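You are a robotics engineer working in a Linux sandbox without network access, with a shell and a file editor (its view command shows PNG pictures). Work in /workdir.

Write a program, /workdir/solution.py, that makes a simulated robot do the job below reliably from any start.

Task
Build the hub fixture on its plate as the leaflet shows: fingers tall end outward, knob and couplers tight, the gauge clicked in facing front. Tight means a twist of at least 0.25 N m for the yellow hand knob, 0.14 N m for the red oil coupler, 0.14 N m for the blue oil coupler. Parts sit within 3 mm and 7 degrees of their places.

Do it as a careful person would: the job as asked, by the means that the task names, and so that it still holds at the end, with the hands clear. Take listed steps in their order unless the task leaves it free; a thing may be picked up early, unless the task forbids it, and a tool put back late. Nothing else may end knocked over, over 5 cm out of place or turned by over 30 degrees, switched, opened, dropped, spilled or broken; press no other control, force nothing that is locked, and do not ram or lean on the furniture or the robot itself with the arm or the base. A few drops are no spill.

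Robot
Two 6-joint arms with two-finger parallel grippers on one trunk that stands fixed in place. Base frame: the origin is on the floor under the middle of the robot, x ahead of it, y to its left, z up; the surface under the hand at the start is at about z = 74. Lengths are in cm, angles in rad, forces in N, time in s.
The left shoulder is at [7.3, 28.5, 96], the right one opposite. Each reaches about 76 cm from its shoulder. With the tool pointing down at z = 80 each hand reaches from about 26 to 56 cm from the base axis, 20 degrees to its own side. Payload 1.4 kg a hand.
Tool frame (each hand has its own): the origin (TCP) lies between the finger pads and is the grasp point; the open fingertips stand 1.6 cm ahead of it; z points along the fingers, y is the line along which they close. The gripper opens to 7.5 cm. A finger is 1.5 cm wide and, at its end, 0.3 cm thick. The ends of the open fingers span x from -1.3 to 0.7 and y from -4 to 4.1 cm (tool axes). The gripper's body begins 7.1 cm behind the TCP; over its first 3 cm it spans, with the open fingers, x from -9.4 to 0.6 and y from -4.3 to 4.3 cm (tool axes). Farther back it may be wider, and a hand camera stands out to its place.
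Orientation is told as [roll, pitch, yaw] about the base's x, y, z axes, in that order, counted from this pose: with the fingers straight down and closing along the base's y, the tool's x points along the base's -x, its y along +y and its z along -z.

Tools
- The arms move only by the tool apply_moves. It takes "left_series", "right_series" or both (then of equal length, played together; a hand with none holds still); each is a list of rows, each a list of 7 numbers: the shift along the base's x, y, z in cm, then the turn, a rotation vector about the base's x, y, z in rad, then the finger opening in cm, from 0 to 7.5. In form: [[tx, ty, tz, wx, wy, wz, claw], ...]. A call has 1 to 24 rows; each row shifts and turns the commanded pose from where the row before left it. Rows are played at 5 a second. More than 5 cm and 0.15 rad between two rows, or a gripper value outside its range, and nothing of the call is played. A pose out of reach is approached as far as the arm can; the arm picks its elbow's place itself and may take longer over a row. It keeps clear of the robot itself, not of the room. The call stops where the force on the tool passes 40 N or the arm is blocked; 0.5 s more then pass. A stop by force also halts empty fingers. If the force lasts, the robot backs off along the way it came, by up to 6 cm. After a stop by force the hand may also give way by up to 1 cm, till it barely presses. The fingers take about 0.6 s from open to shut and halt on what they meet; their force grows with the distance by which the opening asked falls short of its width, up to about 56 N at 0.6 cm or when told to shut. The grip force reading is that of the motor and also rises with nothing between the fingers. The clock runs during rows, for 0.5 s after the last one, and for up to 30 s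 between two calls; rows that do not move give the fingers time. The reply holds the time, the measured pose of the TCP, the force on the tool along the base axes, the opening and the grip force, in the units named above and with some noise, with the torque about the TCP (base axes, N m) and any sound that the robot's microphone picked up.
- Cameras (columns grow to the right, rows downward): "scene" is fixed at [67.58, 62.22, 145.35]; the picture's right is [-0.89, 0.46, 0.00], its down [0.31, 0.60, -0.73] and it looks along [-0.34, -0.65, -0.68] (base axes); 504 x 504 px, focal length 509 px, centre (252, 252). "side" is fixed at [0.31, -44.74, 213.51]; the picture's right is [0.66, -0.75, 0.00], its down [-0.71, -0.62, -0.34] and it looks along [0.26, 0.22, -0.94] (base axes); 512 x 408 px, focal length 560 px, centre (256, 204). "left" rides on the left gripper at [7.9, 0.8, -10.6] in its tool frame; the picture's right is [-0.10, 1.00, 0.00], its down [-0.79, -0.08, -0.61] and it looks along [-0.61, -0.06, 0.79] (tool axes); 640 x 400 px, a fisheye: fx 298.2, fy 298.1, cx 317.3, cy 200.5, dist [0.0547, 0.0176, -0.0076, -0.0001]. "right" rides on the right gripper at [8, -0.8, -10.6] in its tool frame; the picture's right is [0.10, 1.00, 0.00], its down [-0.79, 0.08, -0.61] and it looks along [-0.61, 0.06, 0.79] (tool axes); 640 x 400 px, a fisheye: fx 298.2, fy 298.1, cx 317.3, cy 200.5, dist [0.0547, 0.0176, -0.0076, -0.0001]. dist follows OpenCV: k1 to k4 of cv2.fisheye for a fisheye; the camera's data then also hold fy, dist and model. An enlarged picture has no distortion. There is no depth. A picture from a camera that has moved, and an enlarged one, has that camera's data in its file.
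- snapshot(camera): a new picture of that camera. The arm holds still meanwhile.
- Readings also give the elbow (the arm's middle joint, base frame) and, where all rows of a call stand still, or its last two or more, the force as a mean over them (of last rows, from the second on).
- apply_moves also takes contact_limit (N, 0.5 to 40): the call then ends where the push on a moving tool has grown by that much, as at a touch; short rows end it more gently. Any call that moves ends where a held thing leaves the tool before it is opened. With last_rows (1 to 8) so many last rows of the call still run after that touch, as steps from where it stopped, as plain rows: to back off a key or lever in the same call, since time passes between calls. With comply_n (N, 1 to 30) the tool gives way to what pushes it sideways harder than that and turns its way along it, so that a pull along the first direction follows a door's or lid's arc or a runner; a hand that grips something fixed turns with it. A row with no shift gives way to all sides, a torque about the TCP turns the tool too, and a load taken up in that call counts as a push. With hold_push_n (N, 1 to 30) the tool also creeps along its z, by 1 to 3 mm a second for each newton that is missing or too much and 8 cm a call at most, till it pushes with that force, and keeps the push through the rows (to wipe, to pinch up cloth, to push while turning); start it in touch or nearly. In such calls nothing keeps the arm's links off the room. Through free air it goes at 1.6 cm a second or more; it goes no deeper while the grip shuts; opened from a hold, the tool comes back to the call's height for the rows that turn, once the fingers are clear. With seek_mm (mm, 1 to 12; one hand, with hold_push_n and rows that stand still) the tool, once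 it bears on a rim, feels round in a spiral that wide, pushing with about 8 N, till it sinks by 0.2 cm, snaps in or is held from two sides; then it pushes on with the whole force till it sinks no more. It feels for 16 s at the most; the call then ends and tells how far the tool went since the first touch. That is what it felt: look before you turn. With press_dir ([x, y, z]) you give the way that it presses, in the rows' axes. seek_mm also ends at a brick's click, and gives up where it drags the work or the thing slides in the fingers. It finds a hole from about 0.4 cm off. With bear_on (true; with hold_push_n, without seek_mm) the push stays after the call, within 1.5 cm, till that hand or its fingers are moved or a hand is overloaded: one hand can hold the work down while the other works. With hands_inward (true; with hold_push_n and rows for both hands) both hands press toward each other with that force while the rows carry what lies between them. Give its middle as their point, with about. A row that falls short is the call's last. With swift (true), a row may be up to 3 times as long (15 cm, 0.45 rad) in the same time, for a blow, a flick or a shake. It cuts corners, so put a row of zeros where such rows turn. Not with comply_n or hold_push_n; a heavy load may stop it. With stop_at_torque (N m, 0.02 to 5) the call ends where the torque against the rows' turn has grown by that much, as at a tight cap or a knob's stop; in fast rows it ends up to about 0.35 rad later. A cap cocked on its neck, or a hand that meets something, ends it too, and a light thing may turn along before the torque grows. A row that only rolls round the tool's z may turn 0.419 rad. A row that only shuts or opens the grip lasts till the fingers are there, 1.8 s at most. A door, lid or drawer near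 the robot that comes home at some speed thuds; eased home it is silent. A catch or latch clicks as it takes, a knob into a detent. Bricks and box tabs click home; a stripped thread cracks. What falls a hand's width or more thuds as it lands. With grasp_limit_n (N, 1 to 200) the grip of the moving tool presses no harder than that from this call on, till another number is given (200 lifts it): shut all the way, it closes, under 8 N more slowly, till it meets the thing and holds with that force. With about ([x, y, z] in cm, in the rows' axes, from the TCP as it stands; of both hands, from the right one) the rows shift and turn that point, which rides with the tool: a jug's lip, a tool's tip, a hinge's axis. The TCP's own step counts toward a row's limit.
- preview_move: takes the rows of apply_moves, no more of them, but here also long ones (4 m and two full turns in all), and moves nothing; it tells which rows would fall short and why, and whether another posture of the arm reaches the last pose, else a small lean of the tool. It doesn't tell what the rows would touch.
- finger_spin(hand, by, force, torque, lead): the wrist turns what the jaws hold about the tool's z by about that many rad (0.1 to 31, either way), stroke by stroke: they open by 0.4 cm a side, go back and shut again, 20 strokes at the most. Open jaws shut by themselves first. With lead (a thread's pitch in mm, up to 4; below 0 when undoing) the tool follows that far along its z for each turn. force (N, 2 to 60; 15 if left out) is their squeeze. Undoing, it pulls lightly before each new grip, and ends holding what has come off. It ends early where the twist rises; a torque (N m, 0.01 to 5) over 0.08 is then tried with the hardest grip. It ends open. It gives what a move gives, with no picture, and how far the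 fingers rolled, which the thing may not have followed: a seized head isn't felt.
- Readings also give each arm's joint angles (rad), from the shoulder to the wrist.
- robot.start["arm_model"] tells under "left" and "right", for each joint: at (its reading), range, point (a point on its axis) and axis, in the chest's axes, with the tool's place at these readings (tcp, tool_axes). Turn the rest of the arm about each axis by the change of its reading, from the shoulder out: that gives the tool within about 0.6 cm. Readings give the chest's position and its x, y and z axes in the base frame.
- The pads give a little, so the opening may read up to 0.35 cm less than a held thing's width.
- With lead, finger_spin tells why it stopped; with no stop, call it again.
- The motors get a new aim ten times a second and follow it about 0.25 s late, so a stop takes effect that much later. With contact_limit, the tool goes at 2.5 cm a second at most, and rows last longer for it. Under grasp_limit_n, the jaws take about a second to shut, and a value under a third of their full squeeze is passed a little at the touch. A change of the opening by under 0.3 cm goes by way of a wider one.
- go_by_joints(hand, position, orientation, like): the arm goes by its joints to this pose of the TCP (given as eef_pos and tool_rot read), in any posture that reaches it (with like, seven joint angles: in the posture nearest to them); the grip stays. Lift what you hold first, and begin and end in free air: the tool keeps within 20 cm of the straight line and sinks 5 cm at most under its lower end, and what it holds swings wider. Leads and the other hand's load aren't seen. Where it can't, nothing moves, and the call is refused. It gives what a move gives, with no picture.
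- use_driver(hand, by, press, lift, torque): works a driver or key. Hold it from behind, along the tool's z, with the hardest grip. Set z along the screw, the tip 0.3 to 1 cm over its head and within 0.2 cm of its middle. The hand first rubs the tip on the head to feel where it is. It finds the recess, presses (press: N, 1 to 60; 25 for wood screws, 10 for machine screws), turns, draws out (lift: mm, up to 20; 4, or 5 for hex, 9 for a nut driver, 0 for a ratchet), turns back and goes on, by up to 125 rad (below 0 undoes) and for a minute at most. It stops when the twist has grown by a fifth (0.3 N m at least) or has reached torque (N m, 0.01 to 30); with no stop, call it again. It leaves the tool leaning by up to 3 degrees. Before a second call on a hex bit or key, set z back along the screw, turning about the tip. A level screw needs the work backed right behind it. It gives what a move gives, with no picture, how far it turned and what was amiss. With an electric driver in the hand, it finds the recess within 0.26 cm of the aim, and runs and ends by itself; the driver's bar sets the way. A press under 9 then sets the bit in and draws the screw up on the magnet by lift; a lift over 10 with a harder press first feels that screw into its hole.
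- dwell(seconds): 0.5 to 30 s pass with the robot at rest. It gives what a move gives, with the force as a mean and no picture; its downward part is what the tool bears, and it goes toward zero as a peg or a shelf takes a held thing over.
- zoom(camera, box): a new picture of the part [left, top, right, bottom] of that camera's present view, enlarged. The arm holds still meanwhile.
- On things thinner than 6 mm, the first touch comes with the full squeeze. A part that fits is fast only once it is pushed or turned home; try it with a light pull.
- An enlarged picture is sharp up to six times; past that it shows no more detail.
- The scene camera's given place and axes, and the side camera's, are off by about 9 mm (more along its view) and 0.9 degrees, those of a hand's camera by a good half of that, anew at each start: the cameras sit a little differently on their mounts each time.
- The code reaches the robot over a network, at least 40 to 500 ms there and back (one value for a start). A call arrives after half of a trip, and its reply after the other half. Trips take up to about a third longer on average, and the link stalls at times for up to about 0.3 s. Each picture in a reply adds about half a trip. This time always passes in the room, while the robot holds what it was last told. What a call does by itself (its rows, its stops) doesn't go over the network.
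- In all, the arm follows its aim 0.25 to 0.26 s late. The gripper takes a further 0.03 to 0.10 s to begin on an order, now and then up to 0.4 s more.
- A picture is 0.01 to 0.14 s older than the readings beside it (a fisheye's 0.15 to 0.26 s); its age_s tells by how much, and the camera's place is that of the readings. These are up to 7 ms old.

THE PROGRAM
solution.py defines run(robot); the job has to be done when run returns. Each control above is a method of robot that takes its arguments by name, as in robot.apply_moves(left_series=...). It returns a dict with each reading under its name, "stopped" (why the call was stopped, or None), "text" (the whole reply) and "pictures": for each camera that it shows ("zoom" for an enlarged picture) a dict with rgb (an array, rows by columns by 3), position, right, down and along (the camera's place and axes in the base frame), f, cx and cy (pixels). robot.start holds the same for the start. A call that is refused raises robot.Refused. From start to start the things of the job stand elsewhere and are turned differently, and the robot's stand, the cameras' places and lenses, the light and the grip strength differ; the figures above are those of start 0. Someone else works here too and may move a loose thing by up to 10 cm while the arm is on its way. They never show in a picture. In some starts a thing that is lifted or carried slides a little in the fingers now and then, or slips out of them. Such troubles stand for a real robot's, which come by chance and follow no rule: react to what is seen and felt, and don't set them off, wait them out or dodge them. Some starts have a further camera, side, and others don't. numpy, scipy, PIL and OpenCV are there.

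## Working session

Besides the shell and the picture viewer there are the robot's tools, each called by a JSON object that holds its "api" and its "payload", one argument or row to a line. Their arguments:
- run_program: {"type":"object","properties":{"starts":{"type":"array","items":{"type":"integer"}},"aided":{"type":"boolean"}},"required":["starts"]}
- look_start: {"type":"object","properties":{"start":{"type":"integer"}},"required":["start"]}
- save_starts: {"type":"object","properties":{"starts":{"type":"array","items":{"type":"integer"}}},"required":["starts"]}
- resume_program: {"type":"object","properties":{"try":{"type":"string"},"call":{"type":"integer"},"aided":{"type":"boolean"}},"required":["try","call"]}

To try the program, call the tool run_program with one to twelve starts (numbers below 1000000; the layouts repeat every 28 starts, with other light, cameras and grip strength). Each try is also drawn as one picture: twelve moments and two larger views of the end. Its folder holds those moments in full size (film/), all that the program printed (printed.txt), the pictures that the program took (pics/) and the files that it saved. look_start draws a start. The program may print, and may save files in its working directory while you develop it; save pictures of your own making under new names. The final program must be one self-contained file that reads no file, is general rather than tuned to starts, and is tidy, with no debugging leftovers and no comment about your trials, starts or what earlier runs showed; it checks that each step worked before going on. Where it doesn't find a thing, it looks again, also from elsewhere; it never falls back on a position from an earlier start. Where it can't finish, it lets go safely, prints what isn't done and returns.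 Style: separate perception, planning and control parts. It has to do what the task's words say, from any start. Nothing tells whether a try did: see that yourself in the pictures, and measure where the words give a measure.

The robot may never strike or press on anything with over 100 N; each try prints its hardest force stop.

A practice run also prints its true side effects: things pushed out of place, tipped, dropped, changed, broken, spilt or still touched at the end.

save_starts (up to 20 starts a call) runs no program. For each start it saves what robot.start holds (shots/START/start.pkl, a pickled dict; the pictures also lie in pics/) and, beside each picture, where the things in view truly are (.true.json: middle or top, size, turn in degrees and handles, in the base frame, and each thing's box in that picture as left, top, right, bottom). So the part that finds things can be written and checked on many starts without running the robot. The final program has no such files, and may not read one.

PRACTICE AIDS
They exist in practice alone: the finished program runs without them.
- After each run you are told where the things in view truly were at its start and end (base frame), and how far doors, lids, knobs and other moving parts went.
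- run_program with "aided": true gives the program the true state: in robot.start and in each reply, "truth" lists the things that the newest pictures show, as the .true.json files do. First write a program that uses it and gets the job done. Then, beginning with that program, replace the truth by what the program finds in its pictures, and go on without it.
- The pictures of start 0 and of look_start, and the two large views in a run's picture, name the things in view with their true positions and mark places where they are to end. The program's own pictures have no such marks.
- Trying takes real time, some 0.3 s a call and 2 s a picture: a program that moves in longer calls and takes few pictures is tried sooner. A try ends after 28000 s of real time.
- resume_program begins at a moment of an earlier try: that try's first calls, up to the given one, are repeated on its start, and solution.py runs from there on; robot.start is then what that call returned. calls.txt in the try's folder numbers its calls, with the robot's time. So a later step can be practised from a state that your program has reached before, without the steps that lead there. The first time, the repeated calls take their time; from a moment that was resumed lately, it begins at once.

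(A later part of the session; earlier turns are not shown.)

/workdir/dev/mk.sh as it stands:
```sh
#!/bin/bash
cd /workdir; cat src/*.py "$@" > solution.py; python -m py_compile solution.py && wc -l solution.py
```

```bash
cd /workdir; for s in 141 146 159; do echo == $s; grep -E "drag|on top|drawn|RESULT|!!|examine|truth|stopped" runs/055_start$s/log.txt | cut -c1-230; done
```

```text
== 141
[80] == drag collet left [31.016 18.716 75.701] [ 4.619 -1.913  0.   ] 0.00
[84]   on top [ 0.013 -0.111 -0.195]
[85]   drawn [ 4.334 -1.801 -0.704] [-3.3, 1.0, 0.7]
[93] examine collet 3 0.65 0.40 (array([31.553, 18.577, 75.233]), array([-0.236,  0.097,  0.967]), 'settled', True) guess [34.48  17.282 75.7  ] [-0.     0.001  1.   ]
[93] RESULT collet True [ 0.425 -0.132 -0.364] 14.77
[93] RESULT collet False [0. 0. 0.] 14.77
[93] RESULT collet False [0. 0. 0.] 14.77
[93] == drag dowel left [30.286 11.725 75.4  ] [-1.913 -4.619  0.   ] 0.00
[96]   on top [ 0.048 -0.088 -0.159]
[97]   drawn [-2.009 -4.619 -0.601] [-0.5, 1.0, -0.5]
[105] examine dowel 3 0.79 0.84 (array([29.691,  9.932, 74.308]), array([-0.99 ,  0.139,  0.005]), 'settled', True) guess [28.851  8.261 75.4  ] [-0.001 -0.001  1.   ]
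[105] RESULT dowel True [-0.596 -1.793 -0.8  ] 90.00
[105] == drag dowel left [29.691  9.932 74.6  ] [-1.913 -4.619  0.   ] 0.00
[108]   on top [ 0.027 -0.072 -0.158]
[109]   drawn [-1.774 -4.356 -0.249] [-1.0, 2.0, 1.1]
[117] examine dowel 3 0.80 0.85 (array([28.61 ,  6.891, 74.34 ]), array([-0.981,  0.194,  0.004]), 'settled', True) guess [28.256  6.468 74.6  ] [-1.  0.  0.]
[117] RESULT dowel True [-1.081 -3.042  0.   ] 90.00
[117] == drag dowel right [28.61   6.891 74.6  ] [-3.696 -1.531  0.   ] 0.00
[122]   on top [ 0.028  0.151 -0.05 ]
[123]   drawn [-3.716 -1.685 -0.958] [2.6, 2.1, -1.5]
[132] examine dowel 3 0.65 0.62 (array([27.796,  6.11 , 74.745]), array([-0.991, -0.135,  0.009]), 'settled', True) guess [25.839  5.743 74.6  ] [-1.  0.  0.]
[132] RESULT dowel True [-0.814 -0.781  0.   ] 90.00
[132] == drag knob left [49.699 23.243 74.901] [-4.619 -1.913  0.   ] 0.00
[136]   on top [-0.133  0.073 -0.154]
[137]   drawn [-4.286 -1.65  -0.255] [3.1, 0.1, 1.9]
[145] examine knob 3 0.94 0.87 (array([46.415, 21.668, 74.9  ]), array([-0.008, -0.003,  1.   ]), 'settled', True) guess [46.235 21.808 74.9  ] [0.002 0.001 1.   ]
[145] RESULT knob True [-3.284 -1.575 -0.001] 0.00
[145] == drag knob left [46.415 21.668 74.9  ] [-0.765  1.848  0.   ] 0.00
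[148]   on top [ 0.052 -0.128 -0.13 ]
[149]   drawn [-0.501  1.526 -0.239] [3.9, -2.0, 2.1]
[157] examine knob 3 0.94 0.88 (array([45.94 , 22.783, 74.905]), array([-0.008, -0.003,  1.   ]), 'settled', True) guess [45.841 23.054 74.9  ] [0. 0. 1.]
[157] RESULT knob True [-0.475  1.115  0.   ] 0.00
[157] == drag knob left [45.94  22.783 74.9  ] [0. 5. 0.] 0.00
[160]   on top [ 0.099 -0.099 -0.229]
[161]   drawn [ 0.099  4.772 -0.24 ] [2.8, -0.5, 1.4]
[169] examine knob 3 0.94 0.88 (array([45.921, 27.09 , 74.913]), array([-0.004, -0.014,  1.   ]), 'settled', True) guess [45.94  26.533 74.9  ] [0. 0. 1.]
[169] RESULT knob True [-0.019  4.307  0.   ] 0.00
[169] == drag spring right [ 32.27  -19.675  75.1  ] [-0.765  1.848  0.   ] 0.00
[173]   on top [-0.054  0.017 -0.19 ]
[174]   drawn [-0.782  1.671 -0.25 ] [-1.9, -0.9, 1.4]
[182] examine spring 3 0.74 0.67 (array([ 32.172, -20.237,  75.077]), array([-0.087,  0.114,  0.99 ]), 'settled', True) guess [ 31.696 -18.289  75.1  ] [0.001 0.    1.   ]
[182] RESULT spring True [-0.098 -0.562 -0.023] 8.25
[182] == drag spring right [ 32.172 -20.237  75.077] [-0.765 -1.848  0.   ] 0.00
[185]   on top [-0.124  0.083 -0.29 ]
[186]   drawn [-0.503 -1.798 -0.247] [1.5, 1.4, 0.2]
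[194] examine spring 3 0.95 0.92 (array([ 32.071, -20.296,  75.007]), array([-0.001, -0.007,  1.   ]), 'settled', True) guess [ 31.598 -21.623  75.077] [-0.143  0.     0.99 ]
[194] RESULT spring True [-0.101 -0.058  0.023] 0.00
[194] == drag spring right [ 32.071 -20.296  75.1  ] [-1.531  3.696  0.   ] 0.00
[197]   on top [-0.227 -0.008 -0.164]
[198]   drawn [-1.53   3.352 -0.335] [-0.2, -1.6, 0.5]
[207] examine spring 3 0.54 0.56 (array([ 31.978, -19.609,  75.277]), array([-0.379,  0.333,  0.864]), 'settled', True) guess [ 30.923 -17.524  75.1  ] [0. 0. 1.]
[207] RESULT spring True [-0.093  0.686  0.177] 30.27
== 146
[80] == drag finger right [ 29.524 -37.887  75.7  ] [ 3.536 -3.536  0.   ] 0.00
[83]   on top [-0.137  0.05  -0.094]
[84]   drawn [ 3.323 -3.445 -0.517] [-2.9, 1.3, 1.1]
[92] examine finger 3 0.79 0.85 (array([ 32.609, -39.574,  75.469]), array([-1.   , -0.012,  0.002]), 'settled', True) guess [ 32.176 -40.537  75.7  ] [ 0.    -0.001  1.   ]
[92] RESULT finger True [ 3.085 -1.687 -0.15 ] 90.00
[92] == drag finger right [ 32.609 -39.574  75.55 ] [ 1.913 -4.619  0.   ] 0.00
[95]   on top [ 0.122 -0.015 -0.036]
[96]   drawn [ 2.161 -4.31  -0.574] [-1.9, 1.9, 0.2]
[104] examine finger 3 0.46 0.30 (array([ 33.083, -40.338,  75.577]), array([-0.904, -0.103, -0.415]), 'settled', True) guess [ 34.045 -43.039  75.55 ] [-1.  0.  0.]
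[104] !! the finger is not where it was
[114] examine finger 3 0.82 0.87 (array([ 32.721, -40.135,  75.486]), array([-1.   , -0.013,  0.01 ]), 'settled', True) guess [ 32.63  -40.015  75.55 ] [-1.    -0.002  0.   ]
[114] == drag finger right [ 26.566 -42.776  75.7  ] [ 4.619 -1.913  0.   ] 0.00
[117]   on top [ 0.077 -0.09  -0.007]
[118]   drawn [ 4.57  -2.039 -0.458] [-4.3, 1.3, 1.4]
[126] examine finger 3 0.81 0.81 (array([ 29.617, -43.477,  75.614]), array([-1.   , -0.005,  0.007]), 'settled', True) guess [ 30.03  -44.211  75.7  ] [0.    0.002 1.   ]
[126] RESULT finger True [ 3.05  -0.701 -0.15 ] 90.00
[126] == drag knob left [41.756 22.255 74.9  ] [ 2.828 -2.828  0.   ] 0.00
[130]   on top [ 0.005 -0.009 -0.098]
[131]   drawn [ 2.384 -2.7   -0.267] [-2.1, 0.5, 1.3]
[140] examine knob 3 0.94 0.88 (array([43.479, 20.012, 75.066]), array([0.005, 0.002, 1.   ]), 'settled', True) guess [43.878 20.134 74.9  ] [0. 0. 1.]
[140] RESULT knob True [ 1.723 -2.243 -0.   ] 0.00
[140] == drag knob left [43.479 20.012 74.9  ] [1.414 1.414 0.   ] 0.00
[143]   on top [-0.004 -0.018 -0.183]
[144]   drawn [ 1.069  1.21  -0.277] [-2.8, 0.6, 1.9]
[152] examine knob 3 0.94 0.89 (array([43.999, 20.683, 75.068]), array([-0.006, -0.002,  1.   ]), 'settled', True) guess [44.54  21.072 74.9  ] [0. 0. 1.]
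[152] RESULT knob True [0.52  0.671 0.   ] 0.00
[152] == drag knob left [43.999 20.683 74.9  ] [-0. -3.  0.] 0.00
[155]   on top [ 0.087 -0.003 -0.086]
[156]   drawn [-0.128 -2.646 -0.285] [-2.3, 2.7, 1.8]
[164] examine knob 3 0.93 0.87 (array([43.912, 19.578, 75.06 ]), array([ 0.006, -0.001,  1.   ]), 'settled', True) guess [43.999 18.433 74.9  ] [0. 0. 1.]
[164] RESULT knob True [-0.087 -1.105  0.   ] 0.00
[164] == drag collet left [24.12  23.772 75.702] [-1.531 -3.696  0.   ] 0.00
[167]   on top [-0.158  0.122 -0.248]
[168]   drawn [-1.57  -3.405 -0.343] [-2.1, 1.2, 1.0]
[176] examine collet 3 0.92 0.93 (array([24.214, 23.466, 75.274]), array([0.007, 0.024, 1.   ]), 'settled', True) guess [22.97  21.001 75.7  ] [-0.004  0.001  1.   ]
[176] RESULT collet True [ 0.095 -0.306 -0.002] 0.00
[176] == drag collet left [24.214 23.466 75.7  ] [-0. -3.  0.] 0.00
[179]   on top [-0.184 -0.022 -0.235]
[180]   drawn [-0.203 -2.43  -0.26 ] [-0.4, 1.4, 3.0]
[188] examine collet 3 0.91 0.91 (array([24.268, 23.089, 75.268]), array([-0.028,  0.004,  1.   ]), 'settled', True) guess [24.214 21.216 75.7  ] [0. 0. 1.]
[188] RESULT collet True [ 0.053 -0.377  0.   ] 0.00
[188] == drag collet left [24.268 23.089 75.7  ] [ 3.536 -3.536  0.   ] 0.00
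[191]   on top [-0.189 -0.035 -0.166]
[192]   drawn [ 3.243 -3.322 -0.43 ] [-1.2, 0.9, 1.4]
[201] examine collet 3 0.21 0.17 (array([24.947, 21.828, 75.293]), array([-0.757, -0.016,  0.654]), 'settled', True) guess [26.919 20.437 75.7  ] [0. 0. 1.]
[201] !! the collet is not where it was
[212] examine collet 3 0.89 0.90 (array([23.994, 23.306, 75.253]), array([-0.015,  0.031,  0.999]), 'settled', True) guess [23.735 23.487 75.7  ] [-0.001  0.001  1.   ]
[212] == drag pin right [ 18.88  -20.372  75.85 ] [0. 5. 0.] 0.00
[216]   on top [ 0.014 -0.025 -0.181]
[217]   drawn [ 0.049  4.729 -0.452] [-1.4, -0.4, 0.4]
[225] examine pin 3 0.53 0.39 (array([ 18.884, -18.513,  76.348]), array([-0.923,  0.258,  0.284]), 'settled', True) guess [ 18.879 -16.621  75.85 ] [-0.002  0.001  1.   ]
[225] RESULT pin True [-0.029  1.884  0.595] 73.51
[225] == drag pin right [ 18.851 -18.487  76.445] [1.913 4.619 0.   ] 0.00
[228]   on top [-0.122 -0.091 -0.35 ]
[229]   drawn [ 1.617  4.551 -0.495] [-0.5, -1.8, 1.0]
[238] examine pin 3 0.40 0.30 (array([ 19.039, -17.537,  75.861]), array([-0.273, -0.087,  0.958]), 'settled', True) guess [ 20.319 -15.049  76.348] [-0.959  0.     0.284]
[238] !! the pin is not where it was
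[248] examine pin 3 0.88 0.76 (array([ 19.092, -18.83 ,  75.129]), array([-0.997,  0.017,  0.071]), 'settled', True) guess [ 19.199 -18.799  74.695] [-1. -0. -0.]
[248] == drag pin right [ 28.836 -56.184  75.85 ] [ 3.536 -3.536  0.   ] 0.00
[251]   on top [ 0.205 -0.077  0.13 ]
[252]   drawn [ 3.424 -3.723 -0.6  ] [-2.9, 1.9, -0.2]
[260] examine pin 3 0.68 0.56 (array([ 30.643, -57.638,  74.912]), array([-0.996, -0.073, -0.06 ]), 'settled', True) guess [ 31.488 -58.835  75.85 ] [-0.     0.001  1.   ]
[260] RESULT pin True [ 1.737 -1.398 -1.155] 90.00
== 159
[77] RESULT spring False [0. 0. 0.] 0.05
[77] RESULT spring False [0. 0. 0.] 0.05
[77] RESULT spring False [0. 0. 0.] 0.05
[77] == drag finger right [ 44.174 -16.114  75.7  ] [-2.121  2.121  0.   ] 0.00
[80]   on top [ 0.163  0.033 -0.08 ]
[81]   drawn [-2.065  2.158 -0.789] [3.1, 1.1, 0.5]
[89] examine finger 3 0.95 0.92 (array([ 43.53 , -15.203,  74.387]), array([ 0.003, -1.   ,  0.02 ]), 'settled', True) guess [ 42.582 -14.523  75.7  ] [ 0.    -0.002  1.   ]
[89] RESULT finger True [-0.27   0.912 -1.11 ] 90.00
[89] == drag finger right [ 43.904 -15.203  74.59 ] [0. 2. 0.] 0.00
[92]   on top [ 0.087  0.037 -0.148]
[93]   drawn [ 0.005  1.427 -0.249] [-2.8, -2.7, 2.3]
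[101] examine finger 3 0.90 0.83 (array([ 43.479, -14.414,  74.371]), array([-0.007, -1.   ,  0.005]), 'settled', True) guess [ 43.53  -13.703  74.59 ] [ 0. -1.  0.]
[101] RESULT finger True [-0.037  0.789  0.   ] 90.00
[101] == drag finger right [ 43.867 -14.414  74.59 ] [-2.772  1.148  0.   ] 0.00
[104]   on top [ 0.035 -0.002 -0.096]
[105]   drawn [-2.086  0.976 -0.201] [3.8, 1.8, 1.3]
[113] examine finger 3 0.89 0.83 (array([ 41.993, -13.784,  74.262]), array([ 0.02 , -1.   ,  0.001]), 'settled', True) guess [ 41.4   -13.553  74.59 ] [ 0. -1.  0.]
[113] RESULT finger True [-1.477  0.63   0.   ] 90.00
[113] == drag knob left [55.932 35.155 74.901] [-5.  0.  0.] 29.00
[117]   on top [ 0.022  0.021 -0.103]
[118]   drawn [-5.078  0.108 -0.531] [1.9, -0.1, -0.3]
[126] examine knob 3 0.93 0.85 (array([50.821, 35.022, 75.106]), array([ 0.001, -0.002,  1.   ]), 'settled', True) guess [52.183 35.155 74.9  ] [0.002 0.001 1.   ]
[126] RESULT knob True [-5.111 -0.132 -0.001] 0.00
[126] == drag knob left [50.821 35.022 74.9  ] [-5.  0.  0.] 0.00
[129]   on top [ 0.16  -0.091 -0.042]
[130]   drawn [-4.252  0.075 -0.167] [2.8, -0.7, 0.4]
[138] examine knob 3 0.92 0.85 (array([47.1  , 35.213, 75.081]), array([0.001, 0.005, 1.   ]), 'settled', True) guess [47.071 35.022 74.9  ] [0. 0. 1.]
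[138] RESULT knob True [-3.721  0.191  0.   ] 0.00
[138] == drag knob left [47.1   35.213 74.9  ] [-1.148 -2.772  0.   ] 0.00
[141]   on top [ 0.105  0.012 -0.097]
[142]   drawn [-0.577 -2.303 -0.096] [3.3, 0.5, 0.4]
[150] examine knob 3 0.93 0.86 (array([46.597, 33.463, 75.106]), array([0.001, 0.002, 1.   ]), 'settled', True) guess [46.239 33.134 74.9  ] [0. 0. 1.]
[150] RESULT knob True [-0.503 -1.75   0.   ] 0.00
[150] == drag cone left [38.759 15.657 75.2  ] [ 3.696 -1.531  0.   ] 0.00
[153]   on top [ 0.086 -0.003 -0.046]
[154]   drawn [ 3.654 -1.524 -0.576] [-2.7, 1.5, -0.3]
[162] examine cone 3 0.84 0.79 (array([39.941, 15.281, 75.253]), array([-0.674,  0.182,  0.716]), 'settled', True) guess [41.53  14.509 75.2  ] [0.    0.001 1.   ]
[162] RESULT cone True [ 1.404 -0.469  0.529] 49.00
[162] == drag cone left [40.163 15.187 75.729] [3.696 1.531 0.   ] 0.00
[165]   on top [ 0.09  -0.036 -0.087]
[166]   drawn [ 3.556  1.673 -0.638] [-3.1, 0.5, 0.7]
[174] examine cone 3 0.75 0.67 (array([40.439, 15.124, 75.809]), array([-0.636,  0.29 , -0.715]), 'settled', True) guess [42.712 16.429 75.467] [-0.755  0.     0.656]
[174] RESULT cone True [ 0.02   0.024 -0.144] 135.66
[174] == drag cone left [40.183 15.211 75.585] [3.536 3.536 0.   ] 0.00
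[177]   on top [ 0.11  -0.069 -0.089]
[178]   drawn [ 3.478  3.542 -0.712] [-2.6, 1.4, 0.0]
[186] examine cone 3 0.27 0.16 (array([40.752, 16.037, 76.034]), array([-0.747,  0.629, -0.215]), 'settled', True) guess [43.09  17.775 75.809] [-0.699  0.    -0.715]
[186] !! the cone is not where it was
[196] examine cone 3 0.81 0.81 (array([39.917, 15.28 , 75.247]), array([-0.699,  0.003,  0.715]), 'settled', True) guess [39.61  15.345 75.9  ] [-1.  0. -0.]
```

```bash
cd /workdir && cat src/i_arm.py
```

```text
# =============================================================================
# Control: one arm with its gripper and camera
# =============================================================================

RUN_UP = np.array([0.012, 0, 0, 0, 0.012, 0.012])
TIP = np.array([0.0, 0.0, 1.2])
DETAIL = 38.0
FRICTION_LAG = np.array([0.005, 0.013, 0.007, 0.006, 0.006, 0.005])


class Trouble(Exception):
    """A step that cannot be done as planned."""


class Stopped(Trouble):
    """The robot has cut a call short."""


class Hopeless(Trouble):
    """A step for which no way is known at all."""


def told_tool(reply, side):
    rotation = Rotation.from_euler("xyz", reply[side + "_tool_rot"]).as_matrix() @ TOOL_DOWN
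    return pose(reply[side + "_eef_pos"], rotation)


class Arm:
    """Moves an arm along joint paths, leading each joint by the lag that its friction causes."""

    def __init__(self, robot, side):
        self.robot, self.side = robot, side
        self.lens = View(robot.start["pictures"][side])
        self.linkage = Linkage(side, inverse(told_tool(robot.start, side)) @ self.lens.given)
        self._read(robot.start)
        self.opening, self.table_hues = OPEN, table_hues(self.lens, np.float32((0.42, 0.04, 4.9)))
        self.point, self.lift, self.sag, self.sounds = TIP, 0.0, np.zeros(6), 0
        self.resume()

    def _read(self, reply):
        self.reply = reply
        self.joints = self.linkage.told_joints(told_tool(reply, self.side))
        self.gap = reply[self.side + "_finger_gap"]

    @property
    def tool(self):
        return self.linkage.tool(self.joints)

    @property
    def torque(self):
        """The torque on the tool about the upright, in N m."""
        return self.reply[self.side + "_wrist_torque"][2]

    def resume(self):
        """Go on from where the arm stands, as the robot does after it has cut a call short."""
        self.command, self.heading = self.joints.copy(), np.zeros(6)

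    def _rows(self, start, end):
        """The fewest even steps between two joint commands that rows can take."""
        for count in itertools.count(1):
            aims = np.linspace(start, end, count + 1)
            tools = [self.linkage.told_pose(aim) for aim in aims]
            steps = np.array([np.r_[(after - before)[:3, 3], turn_vector(after[:3, :3] @ before[:3, :3].T)]
                              for before, after in zip(tools, tools[1:])])
            if (np.linalg.norm(steps.reshape(-1, 2, 3), axis=2) < (4.9, 0.148)).all():
                return [step + [float(self.opening)] for step in steps.tolist()], list(aims[1:])

    def play(self, commands, **options):
        """Send joint commands as rows."""
        pieces = [self._rows(start, end) for start, end in zip([self.command] + list(commands), commands)]
        rows, aims = (sum(lists, []) for lists in zip(*pieces))
        for first in range(0, len(rows), 24):
            self._read(self.robot.apply_moves(**{self.side + "_series": rows[first:first + 24]}, **options))
            self.command = aims[min(first + 24, len(rows)) - 1]
            self.sounds += bool(self.reply.get("heard"))
            if self.reply["stopped"]:
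                self.resume()
                raise Stopped(self.reply["stopped"])

    def follow(self, path, free=True, **options):
        """Go through the joint readings of the path; in free air the sag is learnt on the way."""
        if min(map(self.linkage.margin, path)) < min(0.0, self.linkage.margin(self.joints)) - 0.03:
            raise Trouble(f"a pose is out of the {self.side} arm's reach")
        commands, last = [], self.joints
        for joints in path:
            self.heading = np.where(np.abs(joints - last) > 0.001, np.sign(joints - last), self.heading)
            lead = self.linkage.give(joints, self.point, self.lift * UP) if self.lift else 0
            commands.append(np.clip(joints + self.sag + lead + FRICTION_LAG * self.heading,
                                    JOINT_LOW - (0, 0, 0.1, 0, 0, 0), JOINT_HIGH))
            last = joints
        self.play(commands + commands[-1:], **options)
        if free and np.abs(last - self.joints).max() > 0.06:
            log("  resume", last - self.joints)  #D
            self.command, self.heading = self.joints + self.sag, np.zeros(6)
        elif free:
            sag = self.sag + 0.6 * (last - self.joints)
            self.sag = np.clip(sag, -0.04, 0.04)
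            self.command = self.command + self.sag - sag

    def glide(self, *tools, step=2.0, **options):
        """Go through poses of the tool in straight lines."""
        path = []
        for start, end in zip((self.tool, *tools), tools):
            shift, swing = np.linalg.norm(twist_of(inverse(start) @ end).reshape(2, 3), axis=1)
            count = max(1, math.ceil(max(shift / step, swing / 0.1)))
            path += [self.linkage.joints(blend(start, end, (index + 1) / count)) for index in range(count)]
        self.follow(path, **options)

    def descend(self, tool, high, low=0.0, step=0.45, free=True, way=UP):
        """Come down in a straight line from high above a pose to low above it.

        The joints that stand still on the way down are first run up to their places from one side.
        """
        def above(height):
            return self.linkage.joints(shifted(tool, height * way))

        lift = max(0.0, min(0.7, tool[2, 3] + high - self.tool[2, 3]))
        path = [self.linkage.joints(shifted(self.tool, lift * way))]
        path += [above(high) - share * RUN_UP for share in (1, 0.5, 0)]
        path += [above(height) for height in np.linspace(high, low, 1 + math.ceil((high - low) / step))[1:]]
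        self.follow(path, free=free)

    def rise(self, height):
        """Go straight up, as far as the arm's reach lets it; gives how far the tool is held back."""
        path = [self.linkage.joints(shifted(self.tool, up * UP)) for up in np.linspace(0, height, 1 + math.ceil(height))[1:]]
        least = min(0.0, self.linkage.margin(self.joints) - 0.02)
        path = list(itertools.takewhile(lambda joints: self.linkage.margin(joints) > least, path))
        if not path:
            return 0.0
        self.follow(path)
        return (self.linkage.tool(path[-1]) - self.tool)[2, 3]

    def grip(self, opening, force=200):
        self.opening = float(np.clip(opening, 0, OPEN))
        self.play([self.command] * 3, grasp_limit_n=force)

    def _shoot(self, point, width):
        if point is None:
            return View(self.robot.snapshot(camera=self.side)["pictures"][self.side])
        whole = self.lens
        whole.frame = self.linkage.camera(self.joints)
        size = np.array([whole.width, whole.height])
        half = 0.5 * width * whole.focal[0] / np.linalg.norm(point - whole.frame[:3, 3])
        half = int(np.clip(half, 40, size.min() / 2))
        centre = np.clip(whole.project(point), half, size - half).astype(int)
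        box = [*(centre - half).tolist(), *(centre + half).tolist()]
        return View(self.robot.zoom(camera=self.side, box=box)["pictures"]["zoom"])

    def look(self, point=None, width=10.0):
        """A picture of the hand's camera, enlarged to about this width around the point if one is given.

        A picture is older than its readings, so it is taken again if they show that the arm had not come to rest.
        """
        for _ in range(4):
            view, before = self._shoot(point, width), self.tool
            self.joints = self.linkage.told_joints(view.given @ inverse(self.linkage.told_mount))
            if np.linalg.norm((self.tool - before)[:3, 3]) < 0.13:
                break
            log("  moving", (self.tool - before)[:3, 3])  #D
        self.table_hues = table_hues(view, self.table_hues)
        view.linkage, view.joints, view.gap, view.table_hues = self.linkage, self.joints, self.gap, self.table_hues
        view.locate()
        if point is not None and view.scale_at(point) > DETAIL:
            view.shrink(DETAIL / view.scale_at(point))
        return view
```

```bash
cd /workdir && mkdir -p w/src_ctx16 && cp src/*.py w/src_ctx16/ && dev/mk.sh dev/hooks.py; df -h /workdir | tail -1
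```

```text
2895 solution.py
/dev/vda        252G   15G   68G  18% /
```

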